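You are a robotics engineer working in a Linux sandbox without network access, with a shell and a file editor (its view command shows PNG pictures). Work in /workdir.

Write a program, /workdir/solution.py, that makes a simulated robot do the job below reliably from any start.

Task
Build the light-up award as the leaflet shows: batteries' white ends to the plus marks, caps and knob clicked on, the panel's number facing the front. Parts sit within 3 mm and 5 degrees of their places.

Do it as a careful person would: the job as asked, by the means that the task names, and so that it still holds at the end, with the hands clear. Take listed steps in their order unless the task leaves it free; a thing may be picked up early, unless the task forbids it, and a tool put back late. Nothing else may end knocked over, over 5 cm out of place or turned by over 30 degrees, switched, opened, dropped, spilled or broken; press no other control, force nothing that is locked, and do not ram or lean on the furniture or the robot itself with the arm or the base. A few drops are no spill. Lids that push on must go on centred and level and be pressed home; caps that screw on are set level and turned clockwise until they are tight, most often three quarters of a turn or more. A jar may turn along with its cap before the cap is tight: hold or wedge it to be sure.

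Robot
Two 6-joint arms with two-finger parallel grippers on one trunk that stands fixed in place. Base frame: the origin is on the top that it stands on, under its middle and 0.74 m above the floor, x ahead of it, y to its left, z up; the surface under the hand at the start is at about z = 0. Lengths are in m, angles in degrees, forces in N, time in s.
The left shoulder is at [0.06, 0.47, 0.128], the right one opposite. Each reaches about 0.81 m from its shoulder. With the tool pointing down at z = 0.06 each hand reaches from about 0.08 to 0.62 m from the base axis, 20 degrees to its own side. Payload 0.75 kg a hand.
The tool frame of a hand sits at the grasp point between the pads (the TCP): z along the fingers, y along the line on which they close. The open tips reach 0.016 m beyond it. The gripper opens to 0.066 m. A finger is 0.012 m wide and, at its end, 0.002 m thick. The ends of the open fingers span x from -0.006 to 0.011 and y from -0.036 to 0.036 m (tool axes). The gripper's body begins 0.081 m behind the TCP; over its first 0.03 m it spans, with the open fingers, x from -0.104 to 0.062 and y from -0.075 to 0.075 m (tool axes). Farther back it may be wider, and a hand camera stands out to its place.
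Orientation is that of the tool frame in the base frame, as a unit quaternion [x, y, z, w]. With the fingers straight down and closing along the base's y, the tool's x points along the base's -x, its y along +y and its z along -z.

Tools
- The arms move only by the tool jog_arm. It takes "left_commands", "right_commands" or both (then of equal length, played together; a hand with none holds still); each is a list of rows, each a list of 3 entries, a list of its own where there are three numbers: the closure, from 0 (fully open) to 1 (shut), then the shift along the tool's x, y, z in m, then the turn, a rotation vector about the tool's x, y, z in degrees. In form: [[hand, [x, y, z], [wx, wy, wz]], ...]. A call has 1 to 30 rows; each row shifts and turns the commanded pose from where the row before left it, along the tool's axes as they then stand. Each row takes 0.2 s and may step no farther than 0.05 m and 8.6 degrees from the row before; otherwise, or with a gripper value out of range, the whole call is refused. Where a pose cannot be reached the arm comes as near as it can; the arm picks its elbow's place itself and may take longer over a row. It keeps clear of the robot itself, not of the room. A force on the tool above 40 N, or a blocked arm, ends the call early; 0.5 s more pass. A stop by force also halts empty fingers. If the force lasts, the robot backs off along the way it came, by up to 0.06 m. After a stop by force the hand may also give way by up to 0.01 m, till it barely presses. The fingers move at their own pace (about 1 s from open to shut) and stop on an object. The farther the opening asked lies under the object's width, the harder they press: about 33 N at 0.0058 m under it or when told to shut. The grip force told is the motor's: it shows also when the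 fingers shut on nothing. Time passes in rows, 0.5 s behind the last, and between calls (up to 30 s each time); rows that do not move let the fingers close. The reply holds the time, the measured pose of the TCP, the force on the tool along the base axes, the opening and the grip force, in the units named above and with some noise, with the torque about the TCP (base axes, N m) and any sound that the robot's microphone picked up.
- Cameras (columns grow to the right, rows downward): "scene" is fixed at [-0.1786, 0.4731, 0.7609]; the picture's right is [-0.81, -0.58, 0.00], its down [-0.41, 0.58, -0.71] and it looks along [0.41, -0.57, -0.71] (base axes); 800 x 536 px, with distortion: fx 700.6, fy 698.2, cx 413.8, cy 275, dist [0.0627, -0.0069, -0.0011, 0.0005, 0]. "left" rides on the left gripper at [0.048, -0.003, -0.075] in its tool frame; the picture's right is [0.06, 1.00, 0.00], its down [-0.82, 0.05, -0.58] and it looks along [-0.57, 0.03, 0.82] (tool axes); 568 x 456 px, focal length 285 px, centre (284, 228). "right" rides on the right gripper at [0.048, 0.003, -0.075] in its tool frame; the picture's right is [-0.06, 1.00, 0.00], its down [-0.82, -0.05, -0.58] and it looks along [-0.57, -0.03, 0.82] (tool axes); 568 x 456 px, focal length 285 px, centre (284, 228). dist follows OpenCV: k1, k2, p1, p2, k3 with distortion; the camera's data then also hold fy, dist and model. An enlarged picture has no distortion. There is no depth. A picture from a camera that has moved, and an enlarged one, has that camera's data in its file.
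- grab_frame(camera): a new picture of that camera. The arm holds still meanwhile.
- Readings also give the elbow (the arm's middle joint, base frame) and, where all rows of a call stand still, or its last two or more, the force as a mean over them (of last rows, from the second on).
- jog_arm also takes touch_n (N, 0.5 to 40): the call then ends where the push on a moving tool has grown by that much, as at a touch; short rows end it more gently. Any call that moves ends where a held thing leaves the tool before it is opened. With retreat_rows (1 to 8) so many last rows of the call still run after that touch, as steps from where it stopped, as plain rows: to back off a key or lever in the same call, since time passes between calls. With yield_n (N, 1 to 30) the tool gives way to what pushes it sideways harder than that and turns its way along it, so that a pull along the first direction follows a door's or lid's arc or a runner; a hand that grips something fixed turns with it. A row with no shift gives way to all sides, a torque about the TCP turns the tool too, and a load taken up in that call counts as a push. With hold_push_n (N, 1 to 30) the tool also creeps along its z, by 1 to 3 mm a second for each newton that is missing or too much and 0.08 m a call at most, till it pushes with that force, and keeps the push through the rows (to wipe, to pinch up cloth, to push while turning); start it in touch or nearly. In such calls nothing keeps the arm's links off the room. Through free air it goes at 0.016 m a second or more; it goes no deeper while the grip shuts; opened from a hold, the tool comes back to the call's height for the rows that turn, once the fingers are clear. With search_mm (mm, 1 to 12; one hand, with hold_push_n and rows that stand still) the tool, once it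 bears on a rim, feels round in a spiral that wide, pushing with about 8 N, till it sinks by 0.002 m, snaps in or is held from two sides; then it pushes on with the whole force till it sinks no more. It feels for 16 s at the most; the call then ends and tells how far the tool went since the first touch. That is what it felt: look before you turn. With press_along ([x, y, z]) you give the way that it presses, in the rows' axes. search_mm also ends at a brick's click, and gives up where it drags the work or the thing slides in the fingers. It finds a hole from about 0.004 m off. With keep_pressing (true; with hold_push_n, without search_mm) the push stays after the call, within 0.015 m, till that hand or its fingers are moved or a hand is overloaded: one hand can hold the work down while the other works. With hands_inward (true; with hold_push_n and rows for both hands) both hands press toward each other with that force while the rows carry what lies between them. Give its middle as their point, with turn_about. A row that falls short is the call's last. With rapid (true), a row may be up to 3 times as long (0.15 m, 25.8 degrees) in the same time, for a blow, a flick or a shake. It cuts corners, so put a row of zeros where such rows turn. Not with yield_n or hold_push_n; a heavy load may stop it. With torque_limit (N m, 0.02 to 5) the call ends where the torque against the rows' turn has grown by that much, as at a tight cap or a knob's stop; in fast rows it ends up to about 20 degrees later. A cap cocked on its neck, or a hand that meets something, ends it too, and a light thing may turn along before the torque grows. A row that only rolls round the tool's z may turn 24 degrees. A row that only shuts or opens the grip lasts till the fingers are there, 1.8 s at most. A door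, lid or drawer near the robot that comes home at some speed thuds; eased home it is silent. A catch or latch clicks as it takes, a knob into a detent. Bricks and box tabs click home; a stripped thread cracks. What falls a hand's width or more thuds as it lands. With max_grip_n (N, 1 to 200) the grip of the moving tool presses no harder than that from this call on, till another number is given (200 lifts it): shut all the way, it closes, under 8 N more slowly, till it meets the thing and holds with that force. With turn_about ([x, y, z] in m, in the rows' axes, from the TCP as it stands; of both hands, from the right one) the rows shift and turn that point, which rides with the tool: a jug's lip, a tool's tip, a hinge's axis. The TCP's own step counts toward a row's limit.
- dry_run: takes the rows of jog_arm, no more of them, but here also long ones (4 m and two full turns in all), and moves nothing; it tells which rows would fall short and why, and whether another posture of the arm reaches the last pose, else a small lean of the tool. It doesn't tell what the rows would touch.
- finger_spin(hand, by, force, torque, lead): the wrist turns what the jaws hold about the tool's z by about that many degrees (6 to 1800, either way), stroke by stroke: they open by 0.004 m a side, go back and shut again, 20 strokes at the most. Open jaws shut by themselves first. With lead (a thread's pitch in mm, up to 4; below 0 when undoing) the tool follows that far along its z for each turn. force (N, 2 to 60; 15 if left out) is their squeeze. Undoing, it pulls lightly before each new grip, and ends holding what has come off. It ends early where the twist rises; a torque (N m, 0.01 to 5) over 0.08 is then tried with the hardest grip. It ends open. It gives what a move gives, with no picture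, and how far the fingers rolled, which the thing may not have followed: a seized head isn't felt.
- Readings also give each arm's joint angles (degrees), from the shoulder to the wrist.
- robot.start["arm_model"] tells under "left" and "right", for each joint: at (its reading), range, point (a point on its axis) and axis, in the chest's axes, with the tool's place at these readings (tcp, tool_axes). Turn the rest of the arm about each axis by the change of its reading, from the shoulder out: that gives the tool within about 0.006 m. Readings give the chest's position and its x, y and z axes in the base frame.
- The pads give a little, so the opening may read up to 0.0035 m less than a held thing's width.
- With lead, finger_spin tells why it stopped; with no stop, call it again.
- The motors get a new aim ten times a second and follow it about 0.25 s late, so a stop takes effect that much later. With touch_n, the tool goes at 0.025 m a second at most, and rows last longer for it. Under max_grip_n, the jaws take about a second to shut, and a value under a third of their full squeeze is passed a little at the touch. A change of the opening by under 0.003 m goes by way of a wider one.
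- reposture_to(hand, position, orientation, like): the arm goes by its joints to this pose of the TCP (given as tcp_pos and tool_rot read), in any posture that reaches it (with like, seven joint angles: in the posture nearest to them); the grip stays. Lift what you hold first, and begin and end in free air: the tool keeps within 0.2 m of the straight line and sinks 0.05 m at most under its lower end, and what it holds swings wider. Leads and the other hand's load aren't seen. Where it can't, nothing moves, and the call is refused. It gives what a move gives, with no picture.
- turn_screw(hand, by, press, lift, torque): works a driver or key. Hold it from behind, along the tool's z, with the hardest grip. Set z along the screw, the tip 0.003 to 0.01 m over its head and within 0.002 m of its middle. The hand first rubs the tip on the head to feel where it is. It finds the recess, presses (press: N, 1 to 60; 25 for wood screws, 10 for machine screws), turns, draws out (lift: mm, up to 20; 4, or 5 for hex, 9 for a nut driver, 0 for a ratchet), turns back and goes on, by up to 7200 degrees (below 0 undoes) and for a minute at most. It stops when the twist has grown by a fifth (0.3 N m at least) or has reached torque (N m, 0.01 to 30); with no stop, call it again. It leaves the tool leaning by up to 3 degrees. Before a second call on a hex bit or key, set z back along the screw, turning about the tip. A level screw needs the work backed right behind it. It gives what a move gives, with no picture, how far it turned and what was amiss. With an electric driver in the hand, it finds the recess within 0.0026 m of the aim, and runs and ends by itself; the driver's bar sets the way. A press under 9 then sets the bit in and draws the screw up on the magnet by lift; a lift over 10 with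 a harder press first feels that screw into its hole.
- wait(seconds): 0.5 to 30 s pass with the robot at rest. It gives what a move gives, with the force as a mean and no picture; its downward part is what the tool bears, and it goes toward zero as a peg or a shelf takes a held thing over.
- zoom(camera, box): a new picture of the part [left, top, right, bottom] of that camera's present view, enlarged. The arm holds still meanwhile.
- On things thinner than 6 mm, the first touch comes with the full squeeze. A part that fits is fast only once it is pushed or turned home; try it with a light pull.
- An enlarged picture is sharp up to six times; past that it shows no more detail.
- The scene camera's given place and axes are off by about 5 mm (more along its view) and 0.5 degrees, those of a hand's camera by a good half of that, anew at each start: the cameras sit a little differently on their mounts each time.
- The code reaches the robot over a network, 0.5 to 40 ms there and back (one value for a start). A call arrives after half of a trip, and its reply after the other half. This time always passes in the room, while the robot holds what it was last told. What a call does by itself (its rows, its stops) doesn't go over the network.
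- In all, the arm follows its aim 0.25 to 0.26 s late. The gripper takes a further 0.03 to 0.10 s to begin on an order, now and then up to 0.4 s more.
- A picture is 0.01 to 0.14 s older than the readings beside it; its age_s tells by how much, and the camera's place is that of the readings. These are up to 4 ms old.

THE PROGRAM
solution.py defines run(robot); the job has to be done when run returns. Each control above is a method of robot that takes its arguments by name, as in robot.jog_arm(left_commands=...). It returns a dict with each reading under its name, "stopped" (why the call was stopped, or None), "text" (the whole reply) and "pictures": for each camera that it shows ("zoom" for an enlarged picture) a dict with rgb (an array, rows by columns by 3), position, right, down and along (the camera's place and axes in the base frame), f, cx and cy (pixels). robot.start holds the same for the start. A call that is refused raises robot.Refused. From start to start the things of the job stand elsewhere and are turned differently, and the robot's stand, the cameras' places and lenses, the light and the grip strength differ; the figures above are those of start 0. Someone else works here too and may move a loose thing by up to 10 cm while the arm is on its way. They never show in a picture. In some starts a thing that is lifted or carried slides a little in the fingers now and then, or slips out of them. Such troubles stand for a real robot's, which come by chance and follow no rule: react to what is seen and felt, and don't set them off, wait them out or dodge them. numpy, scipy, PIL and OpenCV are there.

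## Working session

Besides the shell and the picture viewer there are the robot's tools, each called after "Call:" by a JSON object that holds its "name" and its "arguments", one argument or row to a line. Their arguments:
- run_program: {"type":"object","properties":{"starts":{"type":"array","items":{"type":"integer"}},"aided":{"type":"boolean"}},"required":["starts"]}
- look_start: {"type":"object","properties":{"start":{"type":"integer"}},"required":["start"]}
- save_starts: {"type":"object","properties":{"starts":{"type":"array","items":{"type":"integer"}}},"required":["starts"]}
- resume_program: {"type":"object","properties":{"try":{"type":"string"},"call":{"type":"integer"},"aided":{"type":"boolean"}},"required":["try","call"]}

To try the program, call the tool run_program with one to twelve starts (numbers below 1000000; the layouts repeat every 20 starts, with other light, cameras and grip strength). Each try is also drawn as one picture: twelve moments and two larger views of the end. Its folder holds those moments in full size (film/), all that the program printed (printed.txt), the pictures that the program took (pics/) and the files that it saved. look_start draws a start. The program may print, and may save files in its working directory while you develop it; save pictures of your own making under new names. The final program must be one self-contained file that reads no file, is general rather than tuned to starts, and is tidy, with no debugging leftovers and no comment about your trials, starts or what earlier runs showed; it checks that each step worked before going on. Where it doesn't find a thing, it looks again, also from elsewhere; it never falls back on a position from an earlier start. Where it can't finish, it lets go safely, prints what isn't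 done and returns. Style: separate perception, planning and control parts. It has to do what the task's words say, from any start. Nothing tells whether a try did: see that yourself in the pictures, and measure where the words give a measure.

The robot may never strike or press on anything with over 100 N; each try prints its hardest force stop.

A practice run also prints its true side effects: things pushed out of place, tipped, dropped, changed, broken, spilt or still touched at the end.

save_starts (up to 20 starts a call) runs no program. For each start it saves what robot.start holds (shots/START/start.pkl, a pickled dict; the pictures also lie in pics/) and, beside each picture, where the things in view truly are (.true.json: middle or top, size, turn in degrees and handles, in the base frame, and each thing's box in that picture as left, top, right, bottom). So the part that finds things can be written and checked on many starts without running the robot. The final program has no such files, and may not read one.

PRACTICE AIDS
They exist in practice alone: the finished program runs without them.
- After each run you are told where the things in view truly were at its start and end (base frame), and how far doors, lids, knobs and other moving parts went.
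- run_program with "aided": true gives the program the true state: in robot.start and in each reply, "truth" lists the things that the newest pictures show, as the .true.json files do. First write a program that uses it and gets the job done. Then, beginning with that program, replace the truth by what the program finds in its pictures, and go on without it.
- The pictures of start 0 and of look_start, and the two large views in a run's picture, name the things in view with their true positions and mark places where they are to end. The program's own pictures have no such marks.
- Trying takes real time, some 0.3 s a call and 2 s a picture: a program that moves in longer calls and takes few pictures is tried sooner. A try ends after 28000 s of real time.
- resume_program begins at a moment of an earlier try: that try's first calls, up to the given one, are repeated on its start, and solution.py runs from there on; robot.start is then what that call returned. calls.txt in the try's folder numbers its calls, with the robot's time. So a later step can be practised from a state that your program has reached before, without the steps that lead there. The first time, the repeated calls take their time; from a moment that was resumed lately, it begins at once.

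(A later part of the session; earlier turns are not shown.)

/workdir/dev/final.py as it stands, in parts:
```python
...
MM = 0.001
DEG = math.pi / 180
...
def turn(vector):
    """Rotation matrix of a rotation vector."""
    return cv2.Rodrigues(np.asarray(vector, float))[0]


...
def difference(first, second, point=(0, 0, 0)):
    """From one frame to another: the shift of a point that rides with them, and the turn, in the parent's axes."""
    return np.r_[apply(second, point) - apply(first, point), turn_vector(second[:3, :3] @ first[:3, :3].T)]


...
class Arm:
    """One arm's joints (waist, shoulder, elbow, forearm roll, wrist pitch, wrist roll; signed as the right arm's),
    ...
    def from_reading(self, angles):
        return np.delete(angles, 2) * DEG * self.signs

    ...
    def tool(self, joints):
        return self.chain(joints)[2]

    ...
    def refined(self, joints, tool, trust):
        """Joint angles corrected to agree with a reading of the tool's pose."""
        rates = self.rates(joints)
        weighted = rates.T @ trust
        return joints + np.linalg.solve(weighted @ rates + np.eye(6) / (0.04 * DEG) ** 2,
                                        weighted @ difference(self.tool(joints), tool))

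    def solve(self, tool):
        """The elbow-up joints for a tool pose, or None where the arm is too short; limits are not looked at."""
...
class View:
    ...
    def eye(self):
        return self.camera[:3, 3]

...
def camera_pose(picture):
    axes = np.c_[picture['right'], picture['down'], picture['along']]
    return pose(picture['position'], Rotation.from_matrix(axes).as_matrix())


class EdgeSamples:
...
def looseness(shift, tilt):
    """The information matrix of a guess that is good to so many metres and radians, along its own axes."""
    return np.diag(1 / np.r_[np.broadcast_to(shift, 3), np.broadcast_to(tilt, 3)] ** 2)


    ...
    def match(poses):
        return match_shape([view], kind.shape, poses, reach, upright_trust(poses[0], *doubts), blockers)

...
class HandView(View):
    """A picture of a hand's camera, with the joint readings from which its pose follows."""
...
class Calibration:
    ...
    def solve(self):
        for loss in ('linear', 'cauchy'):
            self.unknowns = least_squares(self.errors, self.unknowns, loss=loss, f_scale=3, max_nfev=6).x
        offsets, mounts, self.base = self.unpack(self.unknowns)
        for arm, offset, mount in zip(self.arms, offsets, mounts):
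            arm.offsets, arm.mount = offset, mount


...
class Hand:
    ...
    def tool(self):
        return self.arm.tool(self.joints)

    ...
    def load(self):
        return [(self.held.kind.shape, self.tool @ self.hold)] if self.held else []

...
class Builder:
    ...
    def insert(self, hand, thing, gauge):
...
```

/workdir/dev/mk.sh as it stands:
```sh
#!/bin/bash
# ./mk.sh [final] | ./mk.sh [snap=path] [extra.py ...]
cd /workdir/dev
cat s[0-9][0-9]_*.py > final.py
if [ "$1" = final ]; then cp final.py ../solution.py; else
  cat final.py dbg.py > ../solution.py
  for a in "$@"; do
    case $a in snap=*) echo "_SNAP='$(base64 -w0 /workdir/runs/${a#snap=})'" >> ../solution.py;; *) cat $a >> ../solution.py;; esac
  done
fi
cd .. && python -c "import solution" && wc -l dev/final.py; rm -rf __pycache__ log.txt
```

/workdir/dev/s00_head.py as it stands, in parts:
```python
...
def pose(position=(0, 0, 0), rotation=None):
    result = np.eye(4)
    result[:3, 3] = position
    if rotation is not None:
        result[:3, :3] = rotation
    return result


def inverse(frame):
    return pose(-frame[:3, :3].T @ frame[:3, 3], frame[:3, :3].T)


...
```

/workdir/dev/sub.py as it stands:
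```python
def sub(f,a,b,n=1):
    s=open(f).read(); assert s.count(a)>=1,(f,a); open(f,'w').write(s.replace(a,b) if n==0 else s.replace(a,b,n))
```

```bash
cd /workdir/dev && ls ../runs/051_start312/pics | head -8; cat ../runs/051_start312/pics/$(ls ../runs/051_start312/pics | grep left.json | sed -n 3p); grep -n "class HandView" -A22 s20_fit.py s10_kit.py s00_head.py s22_find.py s25_cal.py | head -50; grep -n "def camera_pose" -A6 s*.py; sed -n 1,12p ../runs/051_start312/calls.txt
```

```text
000_left.json
000_left.png
000_right.json
000_right.png
000_scene.json
000_scene.png
009_left.json
009_left.png
{"position": [0.2011, 0.3792, 0.3691], "right": [-0.0621, 0.9981, 0.004], "down": [0.8286, 0.0493, 0.5577], "along": [0.5564, 0.038, -0.83], "f": 285.0, "cx": 284.0, "cy": 228.0, "age_s": 0.033}s25_cal.py:7:class HandView(View):
s25_cal.py-8-    """A picture of a hand's camera, with the joint readings from which its pose follows."""
s25_cal.py-9-
s25_cal.py-10-    def __init__(self, picture, arm, reading, opening):
s25_cal.py-11-        super().__init__(picture['rgb'], None, picture['f'], np.array([picture['cx'], picture['cy']]) - PIXEL_MIDDLE,
s25_cal.py-12-                         source=arm.side)
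s25_cal.py-13-        self.arm, self.reading, self.opening = arm, reading, opening
s25_cal.py-14-        self.repose()
s25_cal.py-15-
s25_cal.py-16-    def repose(self):
s25_cal.py-17-        self.tool = self.arm.tool(self.reading + self.arm.offsets)
s25_cal.py-18-        self.camera = self.tool @ self.arm.mount
s25_cal.py-19-        self.riders, self.valid = [], np.ones_like(self.valid)
s25_cal.py-20-        self.add_riders(fingers_at(inverse(self.arm.mount), self.opening))
s25_cal.py-21-
s25_cal.py-22-
s25_cal.py-23-def whitener(information, shift, tilt):
s25_cal.py-24-    """Scales a pose error to standard deviations, given a fit's information and a floor of doubt."""
s25_cal.py-25-    return np.linalg.cholesky(np.linalg.inv(np.linalg.inv(information) + np.linalg.inv(looseness(shift, tilt)))).T
s25_cal.py-26-
s25_cal.py-27-
s25_cal.py-28-def sight_fingers(views):
s25_cal.py-29-    """The camera's pose on the tool as the open fingers show it, and the whitener of its error."""
s20_fit.py:120:def camera_pose(picture):
s20_fit.py-121-    axes = np.c_[picture['right'], picture['down'], picture['along']]
s20_fit.py-122-    return pose(picture['position'], Rotation.from_matrix(axes).as_matrix())
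s20_fit.py-123-
s20_fit.py-124-
s20_fit.py-125-class EdgeSamples:
s20_fit.py-126-    """Points on the edges of a placed shape that a view should show, with their pixels and image normals."""
1 4.6 s jog_arm
2 11.1 s jog_arm
3 16.0 s jog_arm
4 17.1 s jog_arm
5 18.0 s jog_arm
6 21.6 s jog_arm
7 21.6 s grab_frame
8 23.3 s jog_arm
9 23.3 s grab_frame
10 25.2 s jog_arm
11 25.2 s grab_frame
12 26.7 s jog_arm
```

```bash
cd /workdir/dev && cat > t122.py <<'E'
import glob,re,sys,pickle,os,numpy as np
sys.path.insert(0,'/workdir/dev');from final import *
np.set_printoptions(precision=2,suppress=True,linewidth=200)
d='/workdir/runs/'+sys.argv[1];side=sys.argv[2]
sn=sorted(glob.glob(d+'/snap_*.pkl'),key=lambda p:int(re.findall(r'\d+',p)[-1]));S=pickle.load(open(sn[-1],'rb'))
arm=Arm(side,S['start']);H=[h for h in S['hands']][0 if side=='left' else 1];arm.offsets=H[0]
print('offsets',arm.offsets/DEG,'given',H[2]['given_mount'][:3,3]/MM)
st=S['start'];print({k:v for k,v in st.items() if k.startswith(side)});print({k:v for k,v in st['pictures'][side].items() if k!='rgb'})
hist={h[0]:h for h in pickle.load(open(d+'/hist.pkl','rb')) if h[1]==side}
on=False;seen=set()
for l in open(d+'/log.txt'):
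    if 'INSTALL' in l: on=True
    m=re.match(r'\[(\d+)\]   fit#(\d+)',l)
    if m and on and int(m[1])-1 in hist and m[1] not in seen:
        seen.add(m[1])
        F=pickle.load(open(d+'/fits/%03d.pkl'%int(m[2]),'rb'))
        if F['source']!=side: continue
        h=hist[int(m[1])-1];q=arm.solve(F['tool'])-arm.offsets;T=arm.tool(h[4])
        D=difference(T,arm.tool(q))
        print(m[1],h[2],'q',(h[4]/DEG).round(),'dq',(q-h[4])/DEG,'base',D[:3]/MM,'tool',T[:3,:3].T@D[:3]/MM,T[:3,:3].T@D[3:]/DEG)
E
python t122.py 051_start312 left | cut -c1-420
```

```text
offsets [ 1.03 -0.37  0.11 -2.32  1.62  1.01] given [ 48.25  -2.12 -75.23]
{'left_tcp_pos': [0.3643, 0.3059, 0.2687], 'left_tool_rot': [0.0, 1.0, 0.003, -0.004], 'left_force': [-0.1, -0.1, 0.2], 'left_ft_torque': [0.01, 0.02, 0.0], 'left_width': 0.0661, 'left_gripper_force': 0.2, 'left_joint angles': [28.3, -1.7, 0.0, 84.3, 0.0, 98.1, 28.3], 'left_elbow': [0.104, 0.4459, 0.4302]}
{'position': array([0.32, 0.3 , 0.34]), 'right': array([-0.06,  1.  ,  0.01]), 'down': array([0.82, 0.05, 0.57]), 'along': array([ 0.56,  0.04, -0.82]), 'f': 285.0, 'cx': 284.0, 'cy': 228.0, 'age_s': 0.033}
91 follow q [-71. -15. 140.   2.  54.  24.] dq [-0.14 -0.15  0.2  -0.31 -0.08  0.04] base [-1.61  0.33 -0.29] tool [ 0.14 -1.65  0.22] [ 0.21 -0.14 -0.  ]
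121 follow q [ -34.  -13.  116.  -23.   81. -126.] dq [ 0.16 -0.03  0.09  0.16  0.15  0.06] base [ 0.05  1.49 -0.47] tool [-1.53 -0.28 -0.01] [-0.03 -0.21 -0.09]
125 follow q [-65.  -4. 126.   2.  57.  24.] dq [-0.03 -0.11  0.17 -0.3  -0.1   0.07] base [-1.24  0.12 -0.23] tool [ 0.11 -1.25  0.18] [ 0.22 -0.14 -0.06]
132 follow q [-66.  -2. 127.   3.  54.  23.] dq [-0.14 -0.2   0.23 -0.27 -0.05  0.02] base [-1.83  0.38 -0.  ] tool [ 0.34 -1.84 -0.08] [ 0.2  -0.11  0.  ]
134 follow q [-55.  23.  90.   3.  67.  35.] dq [-0.04 -0.15  0.22 -0.24 -0.04  0.04] base [-1.41  0.15  0.08] tool [ 0.12 -1.41 -0.13] [ 0.2  -0.11 -0.02]
143 sink q [-55.  24.  91.   2.  64.  35.] dq [-0.06 -0.14  0.18 -0.26 -0.    0.06] base [-1.54 -0.05  0.21] tool [-0.07 -1.53 -0.26] [ 0.22 -0.11  0.  ]
162 follow q [-55.  23.  90.   2.  68.  35.] dq [-0.04 -0.09  0.14 -0.24 -0.04  0.01] base [-1.21 -0.19 -0.02] tool [-0.2  -1.21 -0.01] [ 0.19 -0.12 -0.04]
167 sink q [-55.  24.  91.   1.  65.  36.] dq [-0.04 -0.13  0.21 -0.26 -0.03  0.02] base [-1.44  0.07  0.04] tool [ 0.05 -1.44 -0.07] [ 0.22 -0.1  -0.05]
184 follow q [-55.  24.  87.   1.  71.  35.] dq [-0.06 -0.09  0.16 -0.23 -0.03  0.06] base [-1.36 -0.13 -0.12] tool [-0.15 -1.36  0.11] [ 0.2  -0.09  0.04]
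187 follow q [-44.  35.  69.   2.  75. -25.] dq [ 0.01 -0.02  0.06 -0.06 -0.1   0.07] base [-0.03 -0.19 -0.08] tool [-0.03 -0.19  0.08] [ 0.08 -0.04  0.05]
194 follow q [-44.  36.  70.   2.  73. -24.] dq [-0.01 -0.   -0.02 -0.07 -0.02  0.01] base [-0.16 -0.37  0.1 ] tool [ 0.01 -0.4  -0.11] [ 0.08 -0.01  0.  ]
196 follow q [-58.  16.  98.   3.  65.  32.] dq [-0.04 -0.09  0.17 -0.25 -0.07  0.09] base [-1.25 -0.03 -0.17] tool [-0.05 -1.26  0.12] [ 0.2  -0.12  0.03]
203 sink q [-58.  17. 101.   3.  60.  31.] dq [-0.05 -0.11  0.22 -0.27 -0.09  0.08] base [-1.45  0.13 -0.26] tool [ 0.11 -1.46  0.19] [ 0.22 -0.1  -0.  ]
222 follow q [-58.  16.  98.   3.  65.  31.] dq [-0.05 -0.09  0.14 -0.31 -0.06  0.07] base [-1.38 -0.27 -0.05] tool [-0.28 -1.38 -0.03] [ 0.23 -0.16 -0.01]
225 follow q [-52.  38.  62.   2.  78.  96.] dq [ 0.02 -0.32  0.5  -0.26  0.05  0.06] base [-1.83  1.19  0.31] tool [-0.92 -1.97 -0.38] [ 0.2  -0.27 -0.  ]
232 follow q [-52.  40.  64.   3.  76.  96.] dq [ 0.03 -0.29  0.46 -0.24  0.05  0.07] base [-1.61  1.23  0.31] tool [-0.72 -1.89 -0.34] [ 0.19 -0.26 -0.01]
234 follow q [-62.  24.  85.   2.  69.  28.] dq [-0.05 -0.12  0.16 -0.25 -0.03  0.05] base [-1.35 -0.01  0.13] tool [-0.01 -1.35 -0.19] [ 0.21 -0.1   0.  ]
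241 sink q [-62.  25.  88.   3.  64.  27.] dq [-0.07 -0.15  0.27 -0.23 -0.15 -0.  ] base [-1.54  0.09 -0.1 ] tool [ 0.09 -1.54  0.01] [ 0.18 -0.13 -0.03]
257 follow q [-62.  24.  85.   3.  69.  27.] dq [-0.09 -0.18  0.3  -0.27 -0.1  -0.  ] base [-1.88  0.2  -0.05] tool [ 0.2  -1.88 -0.05] [ 0.23 -0.1  -0.01]
320 follow q [-75.  43.  55.   8.  72. 149.] dq [ 0.03 -0.34  0.6  -0.17  0.01 -0.02] base [-0.78  2.07 -0.15] tool [-2.02 -0.88 -0.26] [-0.   -0.32 -0.07]
328 follow q [-75.  44.  57.   8.  71. 148.] dq [ 0.07 -0.35  0.66 -0.16 -0.06  0.08] base [-0.43  2.25 -0.29] tool [-1.94 -1.26 -0.02] [ 0.  -0.3 -0. ]
330 follow q [-55.  16.  94.   9.  74.  48.] dq [-0.04 -0.19  0.22 -0.29  0.04  0.01] base [-1.7   0.28  0.22] tool [-0.13 -1.7  -0.32] [ 0.23 -0.16 -0.02]
338 sink q [-54.  15.  99.   9.  69.  48.] dq [-0.03 -0.11  0.23 -0.26 -0.01  0.04] base [-1.57  0.35 -0.39] tool [-0.12 -1.62  0.3 ] [ 0.24 -0.11 -0.01]
349 follow q [-54.  14.  97.   9.  73.  49.] dq [-0.05 -0.17  0.24 -0.28  0.06 -0.03] base [-1.86  0.43 -0.08] tool [-0.1  -1.91  0.  ] [ 0.27 -0.12 -0.05]
353 follow q [-55.  16.  94.   9.  75.  47.] dq [-0.03 -0.15  0.19 -0.24  0.03  0.05] base [-1.43  0.3   0.08] tool [-0.06 -1.45 -0.14] [ 0.2  -0.12  0.02]
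361 sink q [-54.  15.  99.   9.  69.  47.] dq [-0.08 -0.18  0.22 -0.25  0.02  0.09] base [-1.77  0.13  0.12] tool [-0.3  -1.74 -0.26] [ 0.19 -0.14  0.08]
413 follow q [-54.  15.  96.   9.  75.  48.] dq [-0.03 -0.1   0.2  -0.33 -0.02  0.06] base [-1.59  0.02 -0.37] tool [-0.43 -1.55  0.26] [ 0.26 -0.19  0.02]
417 follow q [-56.  17.  93.  11.  76.  46.] dq [-0.   -0.16  0.28 -0.27 -0.08  0.02] base [-1.43  0.43 -0.29] tool [-0.01 -1.51  0.24] [ 0.21 -0.17 -0.02]
426 sink q [-55.  17.  98.  11.  71.  46.] dq [-0.04 -0.11  0.18 -0.28  0.01  0.02] base [-1.54  0.17 -0.25] tool [-0.27 -1.54  0.12] [ 0.24 -0.13 -0.02]
434 follow q [-55.  15.  96.  11.  75.  47.] dq [-0.03 -0.13  0.24 -0.28 -0.06 -0.01] base [-1.52  0.18 -0.36] tool [-0.29 -1.53  0.24] [ 0.21 -0.17 -0.03]
438 follow q [-56.  17.  93.  11.  76.  46.] dq [-0.03 -0.16  0.19 -0.24  0.04  0.07] base [-1.44  0.34  0.16] tool [-0.01 -1.47 -0.22] [ 0.21 -0.12  0.05]
447 sink q [-55.  16.  98.  11.  71.  46.] dq [-0.05 -0.22  0.27 -0.26  0.    0.08] base [-1.75  0.47  0.13] tool [ 0.05 -1.8  -0.22] [ 0.2  -0.14  0.05]
459 follow q [-55.  15.  96.  11.  75.  46.] dq [-0.09 -0.12  0.22 -0.3  -0.04 -0.03] base [-1.91 -0.12 -0.35] tool [-0.64 -1.83  0.13] [ 0.23 -0.17  0.  ]
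463 follow q [-56.  17.  93.  11.  76.  45.] dq [-0.01 -0.17  0.27 -0.3  -0.06  0.05] base [-1.58  0.39 -0.25] tool [-0.08 -1.64  0.17] [ 0.24 -0.18  0.02]
470 sink q [-55.  16.  98.  11.  71.  46.] dq [-0.05 -0.13  0.19 -0.28  0.01  0.07] base [-1.61  0.08 -0.07] tool [-0.34 -1.58 -0.09] [ 0.22 -0.16  0.04]
504 follow q [-55.  16.  96.  11.  75.  45.] dq [-0.03 -0.18  0.25 -0.26 -0.02  0.03] base [-1.55  0.34 -0.01] tool [-0.03 -1.58 -0.07] [ 0.2  -0.15  0.01]
508 follow q [-56.  17.  93.  11.  77.  45.] dq [-0.04 -0.18  0.3  -0.21 -0.04  0.02] base [-1.57  0.58 -0.21] tool [ 0.11 -1.68  0.16] [ 0.19 -0.1   0.03]
516 sink q [-55.  16.  99.  11.  70.  46.] dq [-0.04 -0.12  0.27 -0.27 -0.07  0.04] base [-1.68  0.34 -0.57] tool [-0.2  -1.75  0.44] [ 0.23 -0.13  0.02]
537 follow q [-54.  15.  95.  10.  76.  47.] dq [-0.03 -0.15  0.26 -0.29 -0.05 -0.  ] base [-1.62  0.21 -0.31] tool [-0.25 -1.64  0.2 ] [ 0.22 -0.18 -0.03]
631 follow q [-19.   9.  94.   2.  76.  71.] dq [ 0.08 -0.18  0.22 -0.19  0.14  0.07] base [-1.54  0.48  0.07] tool [ 0.48 -1.54 -0.11] [ 0.24 -0.11 -0.06]
```

```bash
cd /workdir/dev && cat > t123.py <<'E'
import glob,re,sys,pickle,os,numpy as np
sys.path.insert(0,'/workdir/dev');from final import *
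np.set_printoptions(precision=2,suppress=True,linewidth=200)
U=np.r_[[MM]*3,[DEG]*3]
def pairs(d,side):
    sn=sorted(glob.glob(d+'/snap_*.pkl'),key=lambda p:int(re.findall(r'\d+',p)[-1]));S=pickle.load(open(sn[-1],'rb'))
    arm=Arm(side,S['start']);H=S['hands'][0 if side=='left' else 1];arm.offsets=H[0];M=H[2]['given_mount']
    hist={h[0]:h for h in pickle.load(open(d+'/hist.pkl','rb')) if h[1]==side}
    on=False;seen=set();out=[]
    for l in open(d+'/log.txt'):
        if 'INSTALL' in l: on=True
        m=re.match(r'\[(\d+)\]   fit#(\d+)',l)
        if m and on and int(m[1])-1 in hist and m[1] not in seen:
            seen.add(m[1]);F=pickle.load(open(d+'/fits/%03d.pkl'%int(m[2]),'rb'))
            if F['source']!=side: continue
            h=hist[int(m[1])-1];q=arm.solve(F['tool'])-arm.offsets;T=arm.tool(h[4])
            if np.abs(q-h[4]).max()<2*DEG: out.append((T,arm.tool(q),M))
    return out
if __name__=='__main__':
  for d in sorted(glob.glob('/workdir/runs/%s*'%sys.argv[1])):
    for side in('left','right'):
        P=pairs(d,side)
        if len(P)<8: continue
        y=np.concatenate([difference(T@M,L@M)/U for T,L,M in P]);W=np.tile([1/.2]*3+[1/.03]*3,len(P))
        res=[]
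        for name,f in(('tool',lambda R:np.kron(np.eye(2),R)),('both',lambda R:np.c_[np.eye(6),np.kron(np.eye(2),R)])):
            A=np.vstack([f((T@M)[:3,:3]) for T,L,M in P])
            x=np.linalg.solve((A.T*W**2)@A+np.eye(A.shape[1])*0.3,(A.T*W**2)@y)
            r=(y-A@x).reshape(-1,6);res.append('%s rms %s'%(name,np.sqrt((r**2).mean(0))))
        print(os.path.basename(d),side[0],len(P),'raw',np.sqrt((y.reshape(-1,6)**2).mean(0))[:3],res[1],'e',x[:6])
E
python t123.py 051; python t123.py 046
```

```text
051_start303 l 21 raw [0.91 1.27 0.23] both rms [0.12 0.14 0.16 0.02 0.02 0.02] e [-0.27 -1.06  0.24 -0.11 -0.06 -0.01]
051_start303 r 26 raw [0.34 0.42 0.44] both rms [0.15 0.12 0.18 0.02 0.02 0.03] e [-0.02 -0.17 -0.8  -0.11 -0.05  0.06]
051_start312 l 40 raw [1.17 0.63 0.28] both rms [0.15 0.17 0.19 0.02 0.02 0.03] e [-0.39  0.79 -0.14  0.05  0.14  0.02]
051_start312 r 28 raw [0.25 0.28 0.27] both rms [0.12 0.15 0.17 0.03 0.02 0.03] e [-0.06  0.11 -0.61  0.02  0.13  0.05]
046_start218 l 10 raw [0.57 0.83 0.17] both rms [0.1  0.08 0.13 0.01 0.02 0.03] e [-0.66  0.47  0.49  0.05  0.04  0.04]
046_start218 r 39 raw [0.28 0.32 0.3 ] both rms [0.11 0.12 0.15 0.02 0.02 0.03] e [-0.08  0.02 -0.45  0.02  0.03 -0.1 ]
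046_start219 r 45 raw [0.41 0.54 0.38] both rms [0.1  0.15 0.16 0.02 0.03 0.03] e [-0.15 -0.13 -0.75  0.02 -0.08  0.01]
046_start220 l 8 raw [0.85 0.77 0.15] both rms [0.09 0.05 0.09 0.02 0.02 0.02] e [ 0.76  0.26 -0.19  0.04 -0.06  0.12]
046_start220 r 41 raw [0.25 0.18 0.26] both rms [0.14 0.13 0.15 0.02 0.02 0.03] e [ 0.13  0.07 -0.5   0.03 -0.06  0.06]
046_start221 l 10 raw [1.05 0.47 0.21] both rms [0.16 0.14 0.13 0.01 0.02 0.03] e [ 0.23 -0.63  0.22 -0.02  0.06 -0.07]
046_start221 r 41 raw [0.18 0.25 0.18] both rms [0.13 0.12 0.16 0.02 0.02 0.03] e [ 0.02 -0.11 -0.39 -0.03  0.05 -0.07]
046_start222 l 11 raw [1.17 0.94 0.22] both rms [0.14 0.1  0.19 0.02 0.02 0.03] e [ 0.83 -0.32  1.52 -0.06 -0.16 -0.11]
046_start222 r 35 raw [0.18 0.27 0.29] both rms [0.15 0.13 0.17 0.02 0.02 0.03] e [ 0.11 -0.   -0.67 -0.07 -0.16 -0.03]
046_start223 l 25 raw [1.01 0.9  0.28] both rms [0.15 0.14 0.1  0.02 0.03 0.03] e [-0.35  1.   -0.05  0.    0.06  0.02]
046_start223 r 24 raw [0.26 0.27 0.35] both rms [0.12 0.16 0.11 0.01 0.02 0.03] e [-0.1   0.16 -0.78 -0.02  0.05 -0.02]
046_start224 l 8 raw [0.53 0.93 0.13] both rms [0.09 0.07 0.13 0.02 0.02 0.03] e [-0.04 -0.79 -0.04 -0.01 -0.11  0.14]
046_start224 r 39 raw [0.31 0.35 0.29] both rms [0.15 0.13 0.14 0.02 0.02 0.03] e [ 0.03 -0.09 -0.51 -0.01 -0.11 -0.02]
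046_start225 l 11 raw [1.53 1.19 0.13] both rms [0.15 0.11 0.11 0.01 0.02 0.03] e [ 0.78 -0.84  0.01 -0.02  0.02 -0.27]
046_start225 r 34 raw [0.28 0.54 0.26] both rms [0.11 0.12 0.12 0.02 0.02 0.03] e [ 0.07 -0.11 -0.83 -0.02  0.03  0.04]
046_start227 l 16 raw [1.29 1.   0.17] both rms [0.12 0.15 0.16 0.04 0.02 0.04] e [ 0.27 -1.07 -0.28  0.    0.03 -0.05]
046_start227 r 29 raw [0.35 0.55 0.36] both rms [0.17 0.12 0.15 0.02 0.02 0.03] e [ 0.06 -0.16 -0.75 -0.    0.04 -0.02]
046_start246 l 9 raw [0.72 0.77 0.19] both rms [0.14 0.1  0.14 0.01 0.02 0.03] e [-0.71 -0.39 -0.57 -0.09  0.03 -0.07]
046_start246 r 39 raw [0.27 0.37 0.21] both rms [0.13 0.14 0.15 0.03 0.03 0.03] e [-0.09 -0.07 -0.62 -0.1   0.01 -0.07]
046_start252 l 23 raw [0.42 0.98 0.25] both rms [0.12 0.11 0.16 0.03 0.02 0.03] e [-0.6  -0.72  0.49 -0.02  0.09  0.09]
046_start252 r 26 raw [0.26 0.49 0.26] both rms [0.11 0.13 0.15 0.02 0.02 0.02] e [-0.09 -0.08 -0.7  -0.02  0.1   0.07]
046_start268 l 24 raw [1.29 0.94 0.25] both rms [0.13 0.14 0.13 0.02 0.02 0.03] e [-1.1  -0.02  0.04  0.07  0.   -0.01]
046_start268 r 29 raw [0.32 0.35 0.13] both rms [0.14 0.13 0.12 0.02 0.02 0.02] e [-0.09 -0.01 -0.75  0.06  0.01  0.01]
```

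```bash
cd /workdir/dev && cat > t124.py <<'E'
from t123 import *
for d in sorted(glob.glob('/workdir/runs/051*')+glob.glob('/workdir/runs/046*')):
    sn=sorted(glob.glob(d+'/snap_*.pkl'),key=lambda p:int(re.findall(r'\d+',p)[-1]));st=pickle.load(open(sn[-1],'rb'))['start']
    s=os.path.basename(d)
    for side in('left','right'):
        arm=Arm(side,st);tool=pose(st[side+'_tcp_pos'],Rotation.from_quat(st[side+'_tool_rot']).as_matrix())
        F=arm.tool(arm.from_reading(st[side+'_joint angles']))
        s+=' %s FK-pose %s mountFK %s'%(side[0],difference(tool,F)/U,(inverse(F)@camera_pose(st['pictures'][side]))[:3,3]/MM)
    print(s)
E
python t124.py; grep -n "^def " -A4 s00_head.py | sed -n 1,110p; grep -n "given_mount" s*.py dbg.py
```

```text
046_start218 l FK-pose [ 0.18  0.3  -0.04 -0.02 -0.02  0.03] mountFK [ 48.34  -2.44 -75.  ] r FK-pose [-0.01  0.1   0.04  0.04  0.11  0.11] mountFK [ 47.68   3.2  -74.62]
046_start219 l FK-pose [-0.26 -0.    0.44 -0.    0.05 -0.1 ] mountFK [ 48.35  -3.59 -74.76] r FK-pose [ 0.1  -0.41  0.57 -0.02 -0.02 -0.01] mountFK [ 47.91   3.18 -73.72]
046_start220 l FK-pose [-0.19 -0.07  0.16 -0.08 -0.02 -0.1 ] mountFK [ 46.73  -2.21 -75.09] r FK-pose [-0.34 -0.11  0.36 -0.05  0.06 -0.03] mountFK [ 47.12   3.11 -74.56]
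046_start221 l FK-pose [ 0.02 -0.13 -0.2   0.05  0.06  0.01] mountFK [ 47.6   -3.69 -75.22] r FK-pose [-0.01 -0.04  0.14 -0.06  0.02 -0.02] mountFK [ 47.42   2.85 -74.59]
046_start222 l FK-pose [ 0.31  0.08  0.1  -0.07  0.05  0.  ] mountFK [ 45.26  -3.39 -72.74] r FK-pose [-0.06 -0.28 -0.35  0.01  0.   -0.09] mountFK [ 47.69   2.86 -74.9 ]
046_start223 l FK-pose [-0.4  -0.17 -0.5   0.1   0.09 -0.1 ] mountFK [ 47.61  -1.73 -75.27] r FK-pose [ 0.05 -0.27 -0.09 -0.08  0.12 -0.01] mountFK [ 47.74   3.2  -74.75]
046_start224 l FK-pose [-0.49 -0.3   0.   -0.02 -0.02 -0.1 ] mountFK [ 47.28  -3.26 -75.17] r FK-pose [ 0.01 -0.29 -0.1   0.01 -0.03 -0.  ] mountFK [ 47.66   2.75 -74.78]
046_start225 l FK-pose [ 0.04  0.14  0.19 -0.05  0.06 -0.11] mountFK [ 46.87  -4.05 -74.91] r FK-pose [ 0.1  -0.07 -0.02  0.04  0.03 -0.07] mountFK [ 47.42   2.91 -74.35]
046_start227 l FK-pose [ 0.1  -0.04 -0.44  0.03  0.13  0.01] mountFK [ 47.42  -3.95 -75.48] r FK-pose [-0.07  0.   -0.19 -0.06  0.17  0.02] mountFK [ 47.79   2.73 -74.41]
046_start246 l FK-pose [-0.33 -0.49  0.07  0.   -0.07 -0.09] mountFK [ 47.86  -3.07 -75.04] r FK-pose [ 0.07  0.05  0.12  0.01  0.08 -0.  ] mountFK [ 47.92   2.72 -74.47]
046_start252 l FK-pose [ 0.09  0.21  0.12 -0.02  0.08  0.02] mountFK [ 47.95  -3.62 -74.86] r FK-pose [ 0.13 -0.25  0.09  0.02  0.04 -0.02] mountFK [ 47.67   2.79 -74.5 ]
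046_start268 l FK-pose [-0.16 -0.14  0.09 -0.1   0.13 -0.1 ] mountFK [ 48.56  -2.57 -74.93] r FK-pose [-0.08 -0.05  0.37  0.03 -0.   -0.01] mountFK [ 47.31   2.68 -74.09]
051_start303 l FK-pose [ 0.   -0.01  0.53 -0.1  -0.09  0.  ] mountFK [ 47.98  -4.02 -74.79] r FK-pose [-0.17 -0.34  0.12 -0.07  0.14 -0.02] mountFK [ 47.75   3.19 -74.52]
051_start312 l FK-pose [ 0.02  0.24 -0.11 -0.01  0.16  0.  ] mountFK [ 48.34  -2.3  -75.31] r FK-pose [-0.18  0.38 -0.23  0.01 -0.02  0.13] mountFK [ 47.38   2.73 -74.81]
32:def turn(vector):
33-    """Rotation matrix of a rotation vector."""
34-    return cv2.Rodrigues(np.asarray(vector, float))[0]
35-
36-
37:def turn_vector(rotation):
38-    return Rotation.from_matrix(rotation).as_rotvec()
39-
40-
41:def rot_x(angle):
42-    return turn(X_AXIS * angle)
43-
44-
45:def rot_y(angle):
46-    return turn(Y_AXIS * angle)
47-
48-
49:def rot_z(angle):
50-    return turn(Z_AXIS * angle)
51-
52-
53:def pose(position=(0, 0, 0), rotation=None):
54-    result = np.eye(4)
55-    result[:3, 3] = position
56-    if rotation is not None:
57-        result[:3, :3] = rotation
--
61:def inverse(frame):
62-    return pose(-frame[:3, :3].T @ frame[:3, 3], frame[:3, :3].T)
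63-
64-
65:def apply(frame, points):
66-    return np.asarray(points, float) @ frame[:3, :3].T + frame[:3, 3]
67-
68-
69:def shifted(frame, offset):
70-    """The frame moved by an offset given in its parent's axes."""
71-    return pose(frame[:3, 3] + offset, frame[:3, :3])
72-
73-
74:def raised(frame, height):
75-    return shifted(frame, Z_AXIS * height)
76-
77-
78:def stepped(frame, step):
79-    """The frame shifted and turned by six numbers, in its own axes."""
80-    return frame @ pose(step[:3], turn(step[3:]))
81-
82-
83:def step_between(first, second):
84-    between = inverse(first) @ second
85-    return np.r_[between[:3, 3], turn_vector(between[:3, :3])]
86-
87-
88:def difference(first, second, point=(0, 0, 0)):
89-    """From one frame to another: the shift of a point that rides with them, and the turn, in the parent's axes."""
90-    return np.r_[apply(second, point) - apply(first, point), turn_vector(second[:3, :3] @ first[:3, :3].T)]
91-
92-
93:def blend(first, second, share):
94-    return stepped(first, step_between(first, second) * share)
95-
96-
97:def ramp(values, low, high):
98-    return np.clip((values - low) / (high - low), 0, 1)
99-
100-
101:def unit(vector):
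102-    vector = np.asarray(vector, float)
103-    return vector / np.maximum(np.linalg.norm(vector, axis=-1, keepdims=True), 1e-12)
104-
105-
106:def heading(vector):
107-    return math.atan2(vector[1], vector[0])
108-
109-
110:def angle_between(first, second):
111-    return math.acos(np.clip(unit(first) @ unit(second), -1, 1))
112-
113-
114:def turn_onto(first, second):
115-    """The least rotation that takes one direction onto another."""
116-    return turn(unit(np.cross(first, second)) * angle_between(first, second))
117-
118-
119:def rectangle(x0, x1, y0, y1):
120-    return np.array([[x0, y0], [x1, y0], [x1, y1], [x0, y1]], float)
121-
122-
123:def circle(x, y, radius, sides=24):
124-    angles = np.arange(sides) * 2 * math.pi / sides
125-    return np.c_[x + radius * np.cos(angles), y + radius * np.sin(angles)]
126-
127-
128:def rounded(x0, x1, y0, y1, radius):
129-    centres = rectangle(x0 + radius, x1 - radius, y0 + radius, y1 - radius)
130-    quarter = np.linspace(0, math.pi / 2, 6)
131-    return np.vstack([centre + radius * np.c_[np.cos(quarter + start), np.sin(quarter + start)]
132-                      for centre, start in zip(centres, np.array([2, 3, 0, 1]) * math.pi / 2)])
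s25_cal.py:50:        self.arms, self.given_mounts = arms, [arm.mount.copy() for arm in arms]
s25_cal.py:74:        mounts = [stepped(np.eye(4), value[6:]) @ given for value, given in zip(values, self.given_mounts)]
s40_hand.py:38:        self.given_mount = inverse(self.arm.tool(self.reading)) @ self.lens.camera
s40_hand.py:39:        self.arm.mount = self.given_mount.copy()
s40_hand.py:82:        self.reading = self.arm.refined(self.reading, camera_pose(picture) @ inverse(self.given_mount),
dbg.py:80:        hands=[(h.arm.offsets,h.arm.mount,{k:getattr(h,k) for k in('reading','command','way','lost','closure','given_mount','width','force')}) for h in b.crew.hands]),open('snap_%d.pkl'%_S['calls'],'wb'))
```

```bash
cd /workdir/dev && cat sub.py; python - <<'E'
from sub import sub
sub('s40_hand.py','''        self.arm.mount = self.given_mount.copy()
''','''        self.arm.mount = self.given_mount.copy()
        self.discords = []                      # between the pictures' data and the readings
''')
sub('s40_hand.py','''        self.reading = self.arm.refined(self.reading, camera_pose(picture) @ inverse(self.given_mount),
                                        looseness(0.01 * MM, 0.005 * DEG))
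        return HandView(picture, self.arm, self.reading, self.width)
''','''        self.reading = self.arm.refined(self.reading, self.tool_under(picture), looseness(0.01 * MM, 0.005 * DEG))
        return HandView(picture, self.arm, self.reading, self.width)

    def tool_under(self, picture):
        """The tool's pose by a picture's data. They are fresher and finer than the readings, but off them by steady
        amounts along the base's axes and along the camera's, which are worked out from all pictures so far."""
        camera = camera_pose(picture)
        axes = np.c_[np.eye(6), np.kron(np.eye(2), camera[:3, :3])]
        self.discords.append((axes, difference(camera, self.arm.tool(self.reading) @ self.given_mount)))
        steady = axes @ np.linalg.lstsq(*map(np.concatenate, zip(*self.discords)), rcond=1e-6)[0]
        return pose(camera[:3, 3] + steady[:3], turn(steady[3:]) @ camera[:3, :3]) @ inverse(self.given_mount)
''')
E
sed -i "s/'closure','given_mount','width','force')/'closure','given_mount','discords','width','force')/" dbg.py; ./mk.sh && python lint.py
```

```text
def sub(f,a,b,n=1):
    s=open(f).read(); assert s.count(a)>=1,(f,a); open(f,'w').write(s.replace(a,b) if n==0 else s.replace(a,b,n))
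2479 dev/final.py
unused import json
unused arg _sent r
unused arg _rel r
long 2509 209
long 2514 182
long 2516 151
long 2518 271
long 2519 197
long 2521 164
long 2526 312
long 2532 173
long 2533 229
long 2535 152
long 2538 126
long 2539 126
long 2546 163
long 2549 145
long 2550 222
long 2551 131
long 2552 132
long 2553 137
long 2554 151
long 2558 140
long 2559 215
long 2569 140
```

Call:
{"name": "run_program", "arguments": {
  "starts": [312,303,368,369,372,373,375,362]
}}

```text
start 312: the program ran to its end; ended at 1012 s after 562 calls; force stops 0; side effects: none; picture: runs/053_start312/film.png
truly, at the start (base frame, m): led bar middle [0.143, 0.256, 0.007], turned -96.0 degrees; slotted cover middle [0.39, -0.235, 0.032], turned 53.0 degrees; engraved panel middle [0.442, 0.35, 0.082], turned -90.0 degrees; teal battery middle [0.432, 0.122, 0.022], turned -21.0 degrees; teal battery middle [0.396, 0.061, 0.022], turned -149.0 degrees; dome cap middle [0.242, -0.08, 0.022], turned -90.0 degrees; dome cap middle [0.242, -0.14, 0.022], turned -90.0 degrees; dimmer knob middle [0.23, -0.229, 0.023], turned 6.0 degrees; light base middle [0.307, 0.1, 0.038], turned -90.0 degrees; light kit board middle [0.327, 0.1, 0.019], turned -90.0 degrees; light-up award leaflet middle [0.617, 0.068, 0.133], turned -90.0 degrees
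truly, at the end (base frame, m): led bar middle [0.326, 0.099, 0.029], turned 90.0 degrees; slotted cover middle [0.307, 0.098, 0.054], turned -90.0 degrees; engraved panel middle [0.326, 0.098, 0.104], turned -90.0 degrees; dome cap middle [0.325, 0.18, 0.058], turned 101.0 degrees; dome cap middle [0.326, 0.018, 0.058], turned 79.0 degrees; dimmer knob middle [0.28, 0.018, 0.06], turned -127.0 degrees
While fitting the cover, the right arm stopped: stopped in row 20 (right hand): the held thing left the tool; the commanded pose is now the measured one.
While fitting the cap, the left arm stopped: stopped in row 12 (left hand): the held thing left the tool; the commanded pose is now the measured one.
While fitting the cap, the right arm stopped: stopped in row 14 (right hand): the held thing left the tool; the commanded pose is now the measured one.
The award is built.

start 303: the program ran to its end; ended at 807 s after 469 calls; force stops 0; side effects: none; picture: runs/053_start303/film.png
truly, at the start (base frame, m): led bar middle [0.365, 0.065, 0.023], turned 83.0 degrees; slotted cover middle [0.338, -0.319, 0.033], turned 30.0 degrees; engraved panel middle [0.392, 0.25, 0.082], turned -90.0 degrees; teal battery middle [0.134, -0.048, 0.022], turned -6.0 degrees; teal battery middle [0.175, 0.259, 0.022], turned 68.0 degrees; dome cap middle [0.174, -0.09, 0.022], turned 68.0 degrees; dome cap middle [0.192, -0.24, 0.022], turned -90.0 degrees; dimmer knob middle [0.192, -0.31, 0.023], turned -90.0 degrees; light base middle [0.257, 0.0, 0.038], turned -90.0 degrees; light kit board middle [0.277, 0.0, 0.019], turned -90.0 degrees; light-up award leaflet middle [0.558, 0.0, 0.133], turned -90.0 degrees
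truly, at the end (base frame, m): led bar middle [0.276, -0.001, 0.029], turned 90.0 degrees; slotted cover middle [0.257, -0.002, 0.054], turned -90.0 degrees; engraved panel middle [0.275, -0.002, 0.104], turned -90.0 degrees; dome cap middle [0.275, 0.08, 0.058], turned -19.0 degrees; dome cap middle [0.275, -0.082, 0.058], turned -42.0 degrees; dimmer knob middle [0.229, -0.082, 0.06], turned 44.0 degrees
The award is built.

start 368: the program ran to its end; ended at 953 s after 562 calls; force stops 0; side effects: none; picture: runs/053_start368/film.png
truly, at the start (base frame, m): led bar middle [0.184, 0.238, 0.007], turned 67.0 degrees; slotted cover middle [0.428, -0.315, 0.033], turned -127.0 degrees; engraved panel middle [0.492, 0.25, 0.082], turned -90.0 degrees; teal battery middle [0.535, 0.143, 0.022], turned 11.0 degrees; teal battery middle [0.231, 0.136, 0.022], turned -164.0 degrees; dome cap middle [0.279, -0.098, 0.022], turned -100.0 degrees; dome cap middle [0.292, -0.24, 0.022], turned -90.0 degrees; dimmer knob middle [0.292, -0.31, 0.023], turned -90.0 degrees; light base middle [0.357, 0.0, 0.038], turned -90.0 degrees; light kit board middle [0.377, 0.0, 0.019], turned -90.0 degrees; light-up award leaflet middle [0.675, 0.038, 0.133], turned -91.0 degrees
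truly, at the end (base frame, m): led bar middle [0.376, 0.001, 0.029], turned 91.0 degrees; slotted cover middle [0.358, 0.001, 0.054], turned -90.0 degrees; engraved panel middle [0.376, 0.001, 0.104], turned -90.0 degrees; dome cap middle [0.375, 0.081, 0.058], turned -161.0 degrees; dome cap middle [0.376, -0.081, 0.058], turned 146.0 degrees; dimmer knob middle [0.33, -0.081, 0.06], turned -175.0 degrees
The award is built.

start 369: the program ran to its end; ended at 773 s after 490 calls; force stops 0; side effects: none; picture: runs/053_start369/film.png
truly, at the start (base frame, m): led bar middle [0.427, 0.41, 0.023], turned 48.0 degrees; slotted cover middle [0.451, -0.119, 0.034], turned 94.0 degrees; engraved panel middle [0.492, 0.35, 0.082], turned -90.0 degrees; teal battery middle [0.22, 0.246, 0.022], turned -14.0 degrees; teal battery middle [0.155, 0.274, 0.007], turned -73.0 degrees; dome cap middle [0.285, -0.034, 0.022], turned -119.0 degrees; dome cap middle [0.304, -0.085, 0.022], turned 82.0 degrees; dimmer knob middle [0.304, -0.22, 0.023], turned 149.0 degrees; light base middle [0.357, 0.1, 0.038], turned -90.0 degrees; light kit board middle [0.377, 0.1, 0.019], turned -90.0 degrees
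truly, at the end (base frame, m): led bar middle [0.376, 0.1, 0.029], turned -90.0 degrees; slotted cover middle [0.358, 0.101, 0.054], turned -90.0 degrees; engraved panel middle [0.376, 0.1, 0.104], turned -90.0 degrees; dome cap middle [0.375, 0.182, 0.058], turned 88.0 degrees; dome cap middle [0.376, 0.02, 0.058], turned -160.0 degrees; dimmer knob middle [0.33, 0.019, 0.06], turned -84.0 degrees
The award is built.

start 372: the program ran to its end; ended at 914 s after 523 calls; force stops 0; side effects: none; picture: runs/053_start372/film.png
truly, at the start (base frame, m): led bar middle [0.143, 0.256, 0.007], turned -96.0 degrees; slotted cover middle [0.39, -0.235, 0.032], turned 53.0 degrees; engraved panel middle [0.442, 0.35, 0.082], turned -90.0 degrees; teal battery middle [0.432, 0.122, 0.022], turned -21.0 degrees; teal battery middle [0.396, 0.061, 0.022], turned -149.0 degrees; dome cap middle [0.242, -0.08, 0.022], turned -90.0 degrees; dome cap middle [0.242, -0.14, 0.022], turned -90.0 degrees; dimmer knob middle [0.23, -0.229, 0.023], turned 6.0 degrees; light base middle [0.307, 0.1, 0.038], turned -90.0 degrees; light kit board middle [0.327, 0.1, 0.019], turned -90.0 degrees; light-up award leaflet middle [0.617, 0.068, 0.133], turned -90.0 degrees
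truly, at the end (base frame, m): led bar middle [0.325, 0.099, 0.029], turned 90.0 degrees; slotted cover middle [0.307, 0.099, 0.054], turned -90.0 degrees; engraved panel middle [0.326, 0.098, 0.104], turned -90.0 degrees; dome cap middle [0.325, 0.181, 0.058], turned 90.0 degrees; dome cap middle [0.325, 0.019, 0.058], turned 50.0 degrees; dimmer knob middle [0.279, 0.018, 0.06], turned -131.0 degrees
While fitting the cap, it does not lie quite as it was seen.
The award is built.

start 373: the program ran to its end; ended at 842 s after 473 calls; force stops 0; side effects: none; picture: runs/053_start373/film.png
truly, at the start (base frame, m): led bar middle [0.311, 0.394, 0.023], turned -130.0 degrees; slotted cover middle [0.335, -0.15, 0.033], turned -79.0 degrees; engraved panel middle [0.442, 0.35, 0.082], turned -90.0 degrees; teal battery middle [0.345, 0.273, 0.022], turned 72.0 degrees; teal battery middle [0.168, 0.201, 0.022], turned -139.0 degrees; dome cap middle [0.228, -0.065, 0.022], turned -124.0 degrees; dome cap middle [0.242, -0.14, 0.022], turned -90.0 degrees; dimmer knob middle [0.228, -0.219, 0.023], turned -148.0 degrees; light base middle [0.307, 0.1, 0.038], turned -90.0 degrees; light kit board middle [0.327, 0.1, 0.019], turned -90.0 degrees
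truly, at the end (base frame, m): led bar middle [0.325, 0.101, 0.029], turned -90.0 degrees; slotted cover middle [0.307, 0.1, 0.054], turned -90.0 degrees; engraved panel middle [0.326, 0.099, 0.104], turned -90.0 degrees; dome cap middle [0.325, 0.181, 0.058], turned 28.0 degrees; dome cap middle [0.325, 0.019, 0.058], turned 165.0 degrees; dimmer knob middle [0.279, 0.019, 0.06], turned 1.0 degrees
While fitting the cap, it is no longer where it was seen.
The award is built.

start 375: the program ran to its end; ended at 732 s after 445 calls; force stops 0; side effects: none; picture: runs/053_start375/film.png
truly, at the start (base frame, m): led bar middle [0.355, 0.099, 0.023], turned 108.0 degrees; slotted cover middle [0.333, -0.173, 0.033], turned 170.0 degrees; engraved panel middle [0.392, 0.25, 0.082], turned -90.0 degrees; teal battery middle [0.436, 0.15, 0.022], turned -76.0 degrees; teal battery middle [0.261, 0.232, 0.022], turned -132.0 degrees; dome cap middle [0.196, -0.209, 0.022], turned -141.0 degrees; dome cap middle [0.197, -0.257, 0.022], turned 81.0 degrees; dimmer knob middle [0.202, -0.321, 0.023], turned 96.0 degrees; light base middle [0.257, 0.0, 0.038], turned -90.0 degrees; light kit board middle [0.277, 0.0, 0.019], turned -90.0 degrees; light-up award leaflet middle [0.573, 0.081, 0.133], turned -92.0 degrees
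truly, at the end (base frame, m): led bar middle [0.276, 0.001, 0.029], turned 90.0 degrees; slotted cover middle [0.257, -0.001, 0.054], turned -90.0 degrees; engraved panel middle [0.275, -0.002, 0.104], turned -90.0 degrees; teal battery middle [0.239, -0.028, 0.032], turned -90.0 degrees; teal battery middle [0.24, 0.027, 0.032], turned -90.0 degrees; dome cap middle [0.275, 0.081, 0.058], turned -3.0 degrees; dome cap middle [0.276, -0.081, 0.058], turned 126.0 degrees; dimmer knob middle [0.23, -0.081, 0.06], turned 113.0 degrees
The award is built.

start 362: the program ran to its end; ended at 766 s after 443 calls; force stops 0; side effects: none; picture: runs/053_start362/film.png
truly, at the start (base frame, m): led bar middle [0.298, 0.159, 0.023], turned -42.0 degrees; slotted cover middle [0.329, -0.319, 0.033], turned -147.0 degrees; engraved panel middle [0.392, 0.25, 0.082], turned -90.0 degrees; teal battery middle [0.405, 0.126, 0.022], turned 28.0 degrees; teal battery middle [0.145, -0.113, 0.022], turned 164.0 degrees; dome cap middle [0.192, -0.18, 0.022], turned -90.0 degrees; dome cap middle [0.191, -0.256, 0.022], turned 91.0 degrees; dimmer knob middle [0.192, -0.31, 0.023], turned -90.0 degrees; light base middle [0.257, 0.0, 0.038], turned -90.0 degrees; light kit board middle [0.277, 0.0, 0.019], turned -90.0 degrees; light-up award leaflet middle [0.558, 0.019, 0.133], turned -91.0 degrees
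truly, at the end (base frame, m): led bar middle [0.276, -0.001, 0.029], turned -90.0 degrees; slotted cover middle [0.257, 0.0, 0.054], turned -90.0 degrees; engraved panel middle [0.276, 0.0, 0.104], turned -90.0 degrees; teal battery middle [0.239, -0.028, 0.032], turned -90.0 degrees; teal battery middle [0.239, 0.027, 0.032], turned -90.0 degrees; dome cap middle [0.275, 0.081, 0.058], turned 160.0 degrees; dome cap middle [0.275, -0.081, 0.058], turned 134.0 degrees; dimmer knob middle [0.229, -0.082, 0.06], turned -76.0 degrees
The award is built.
```

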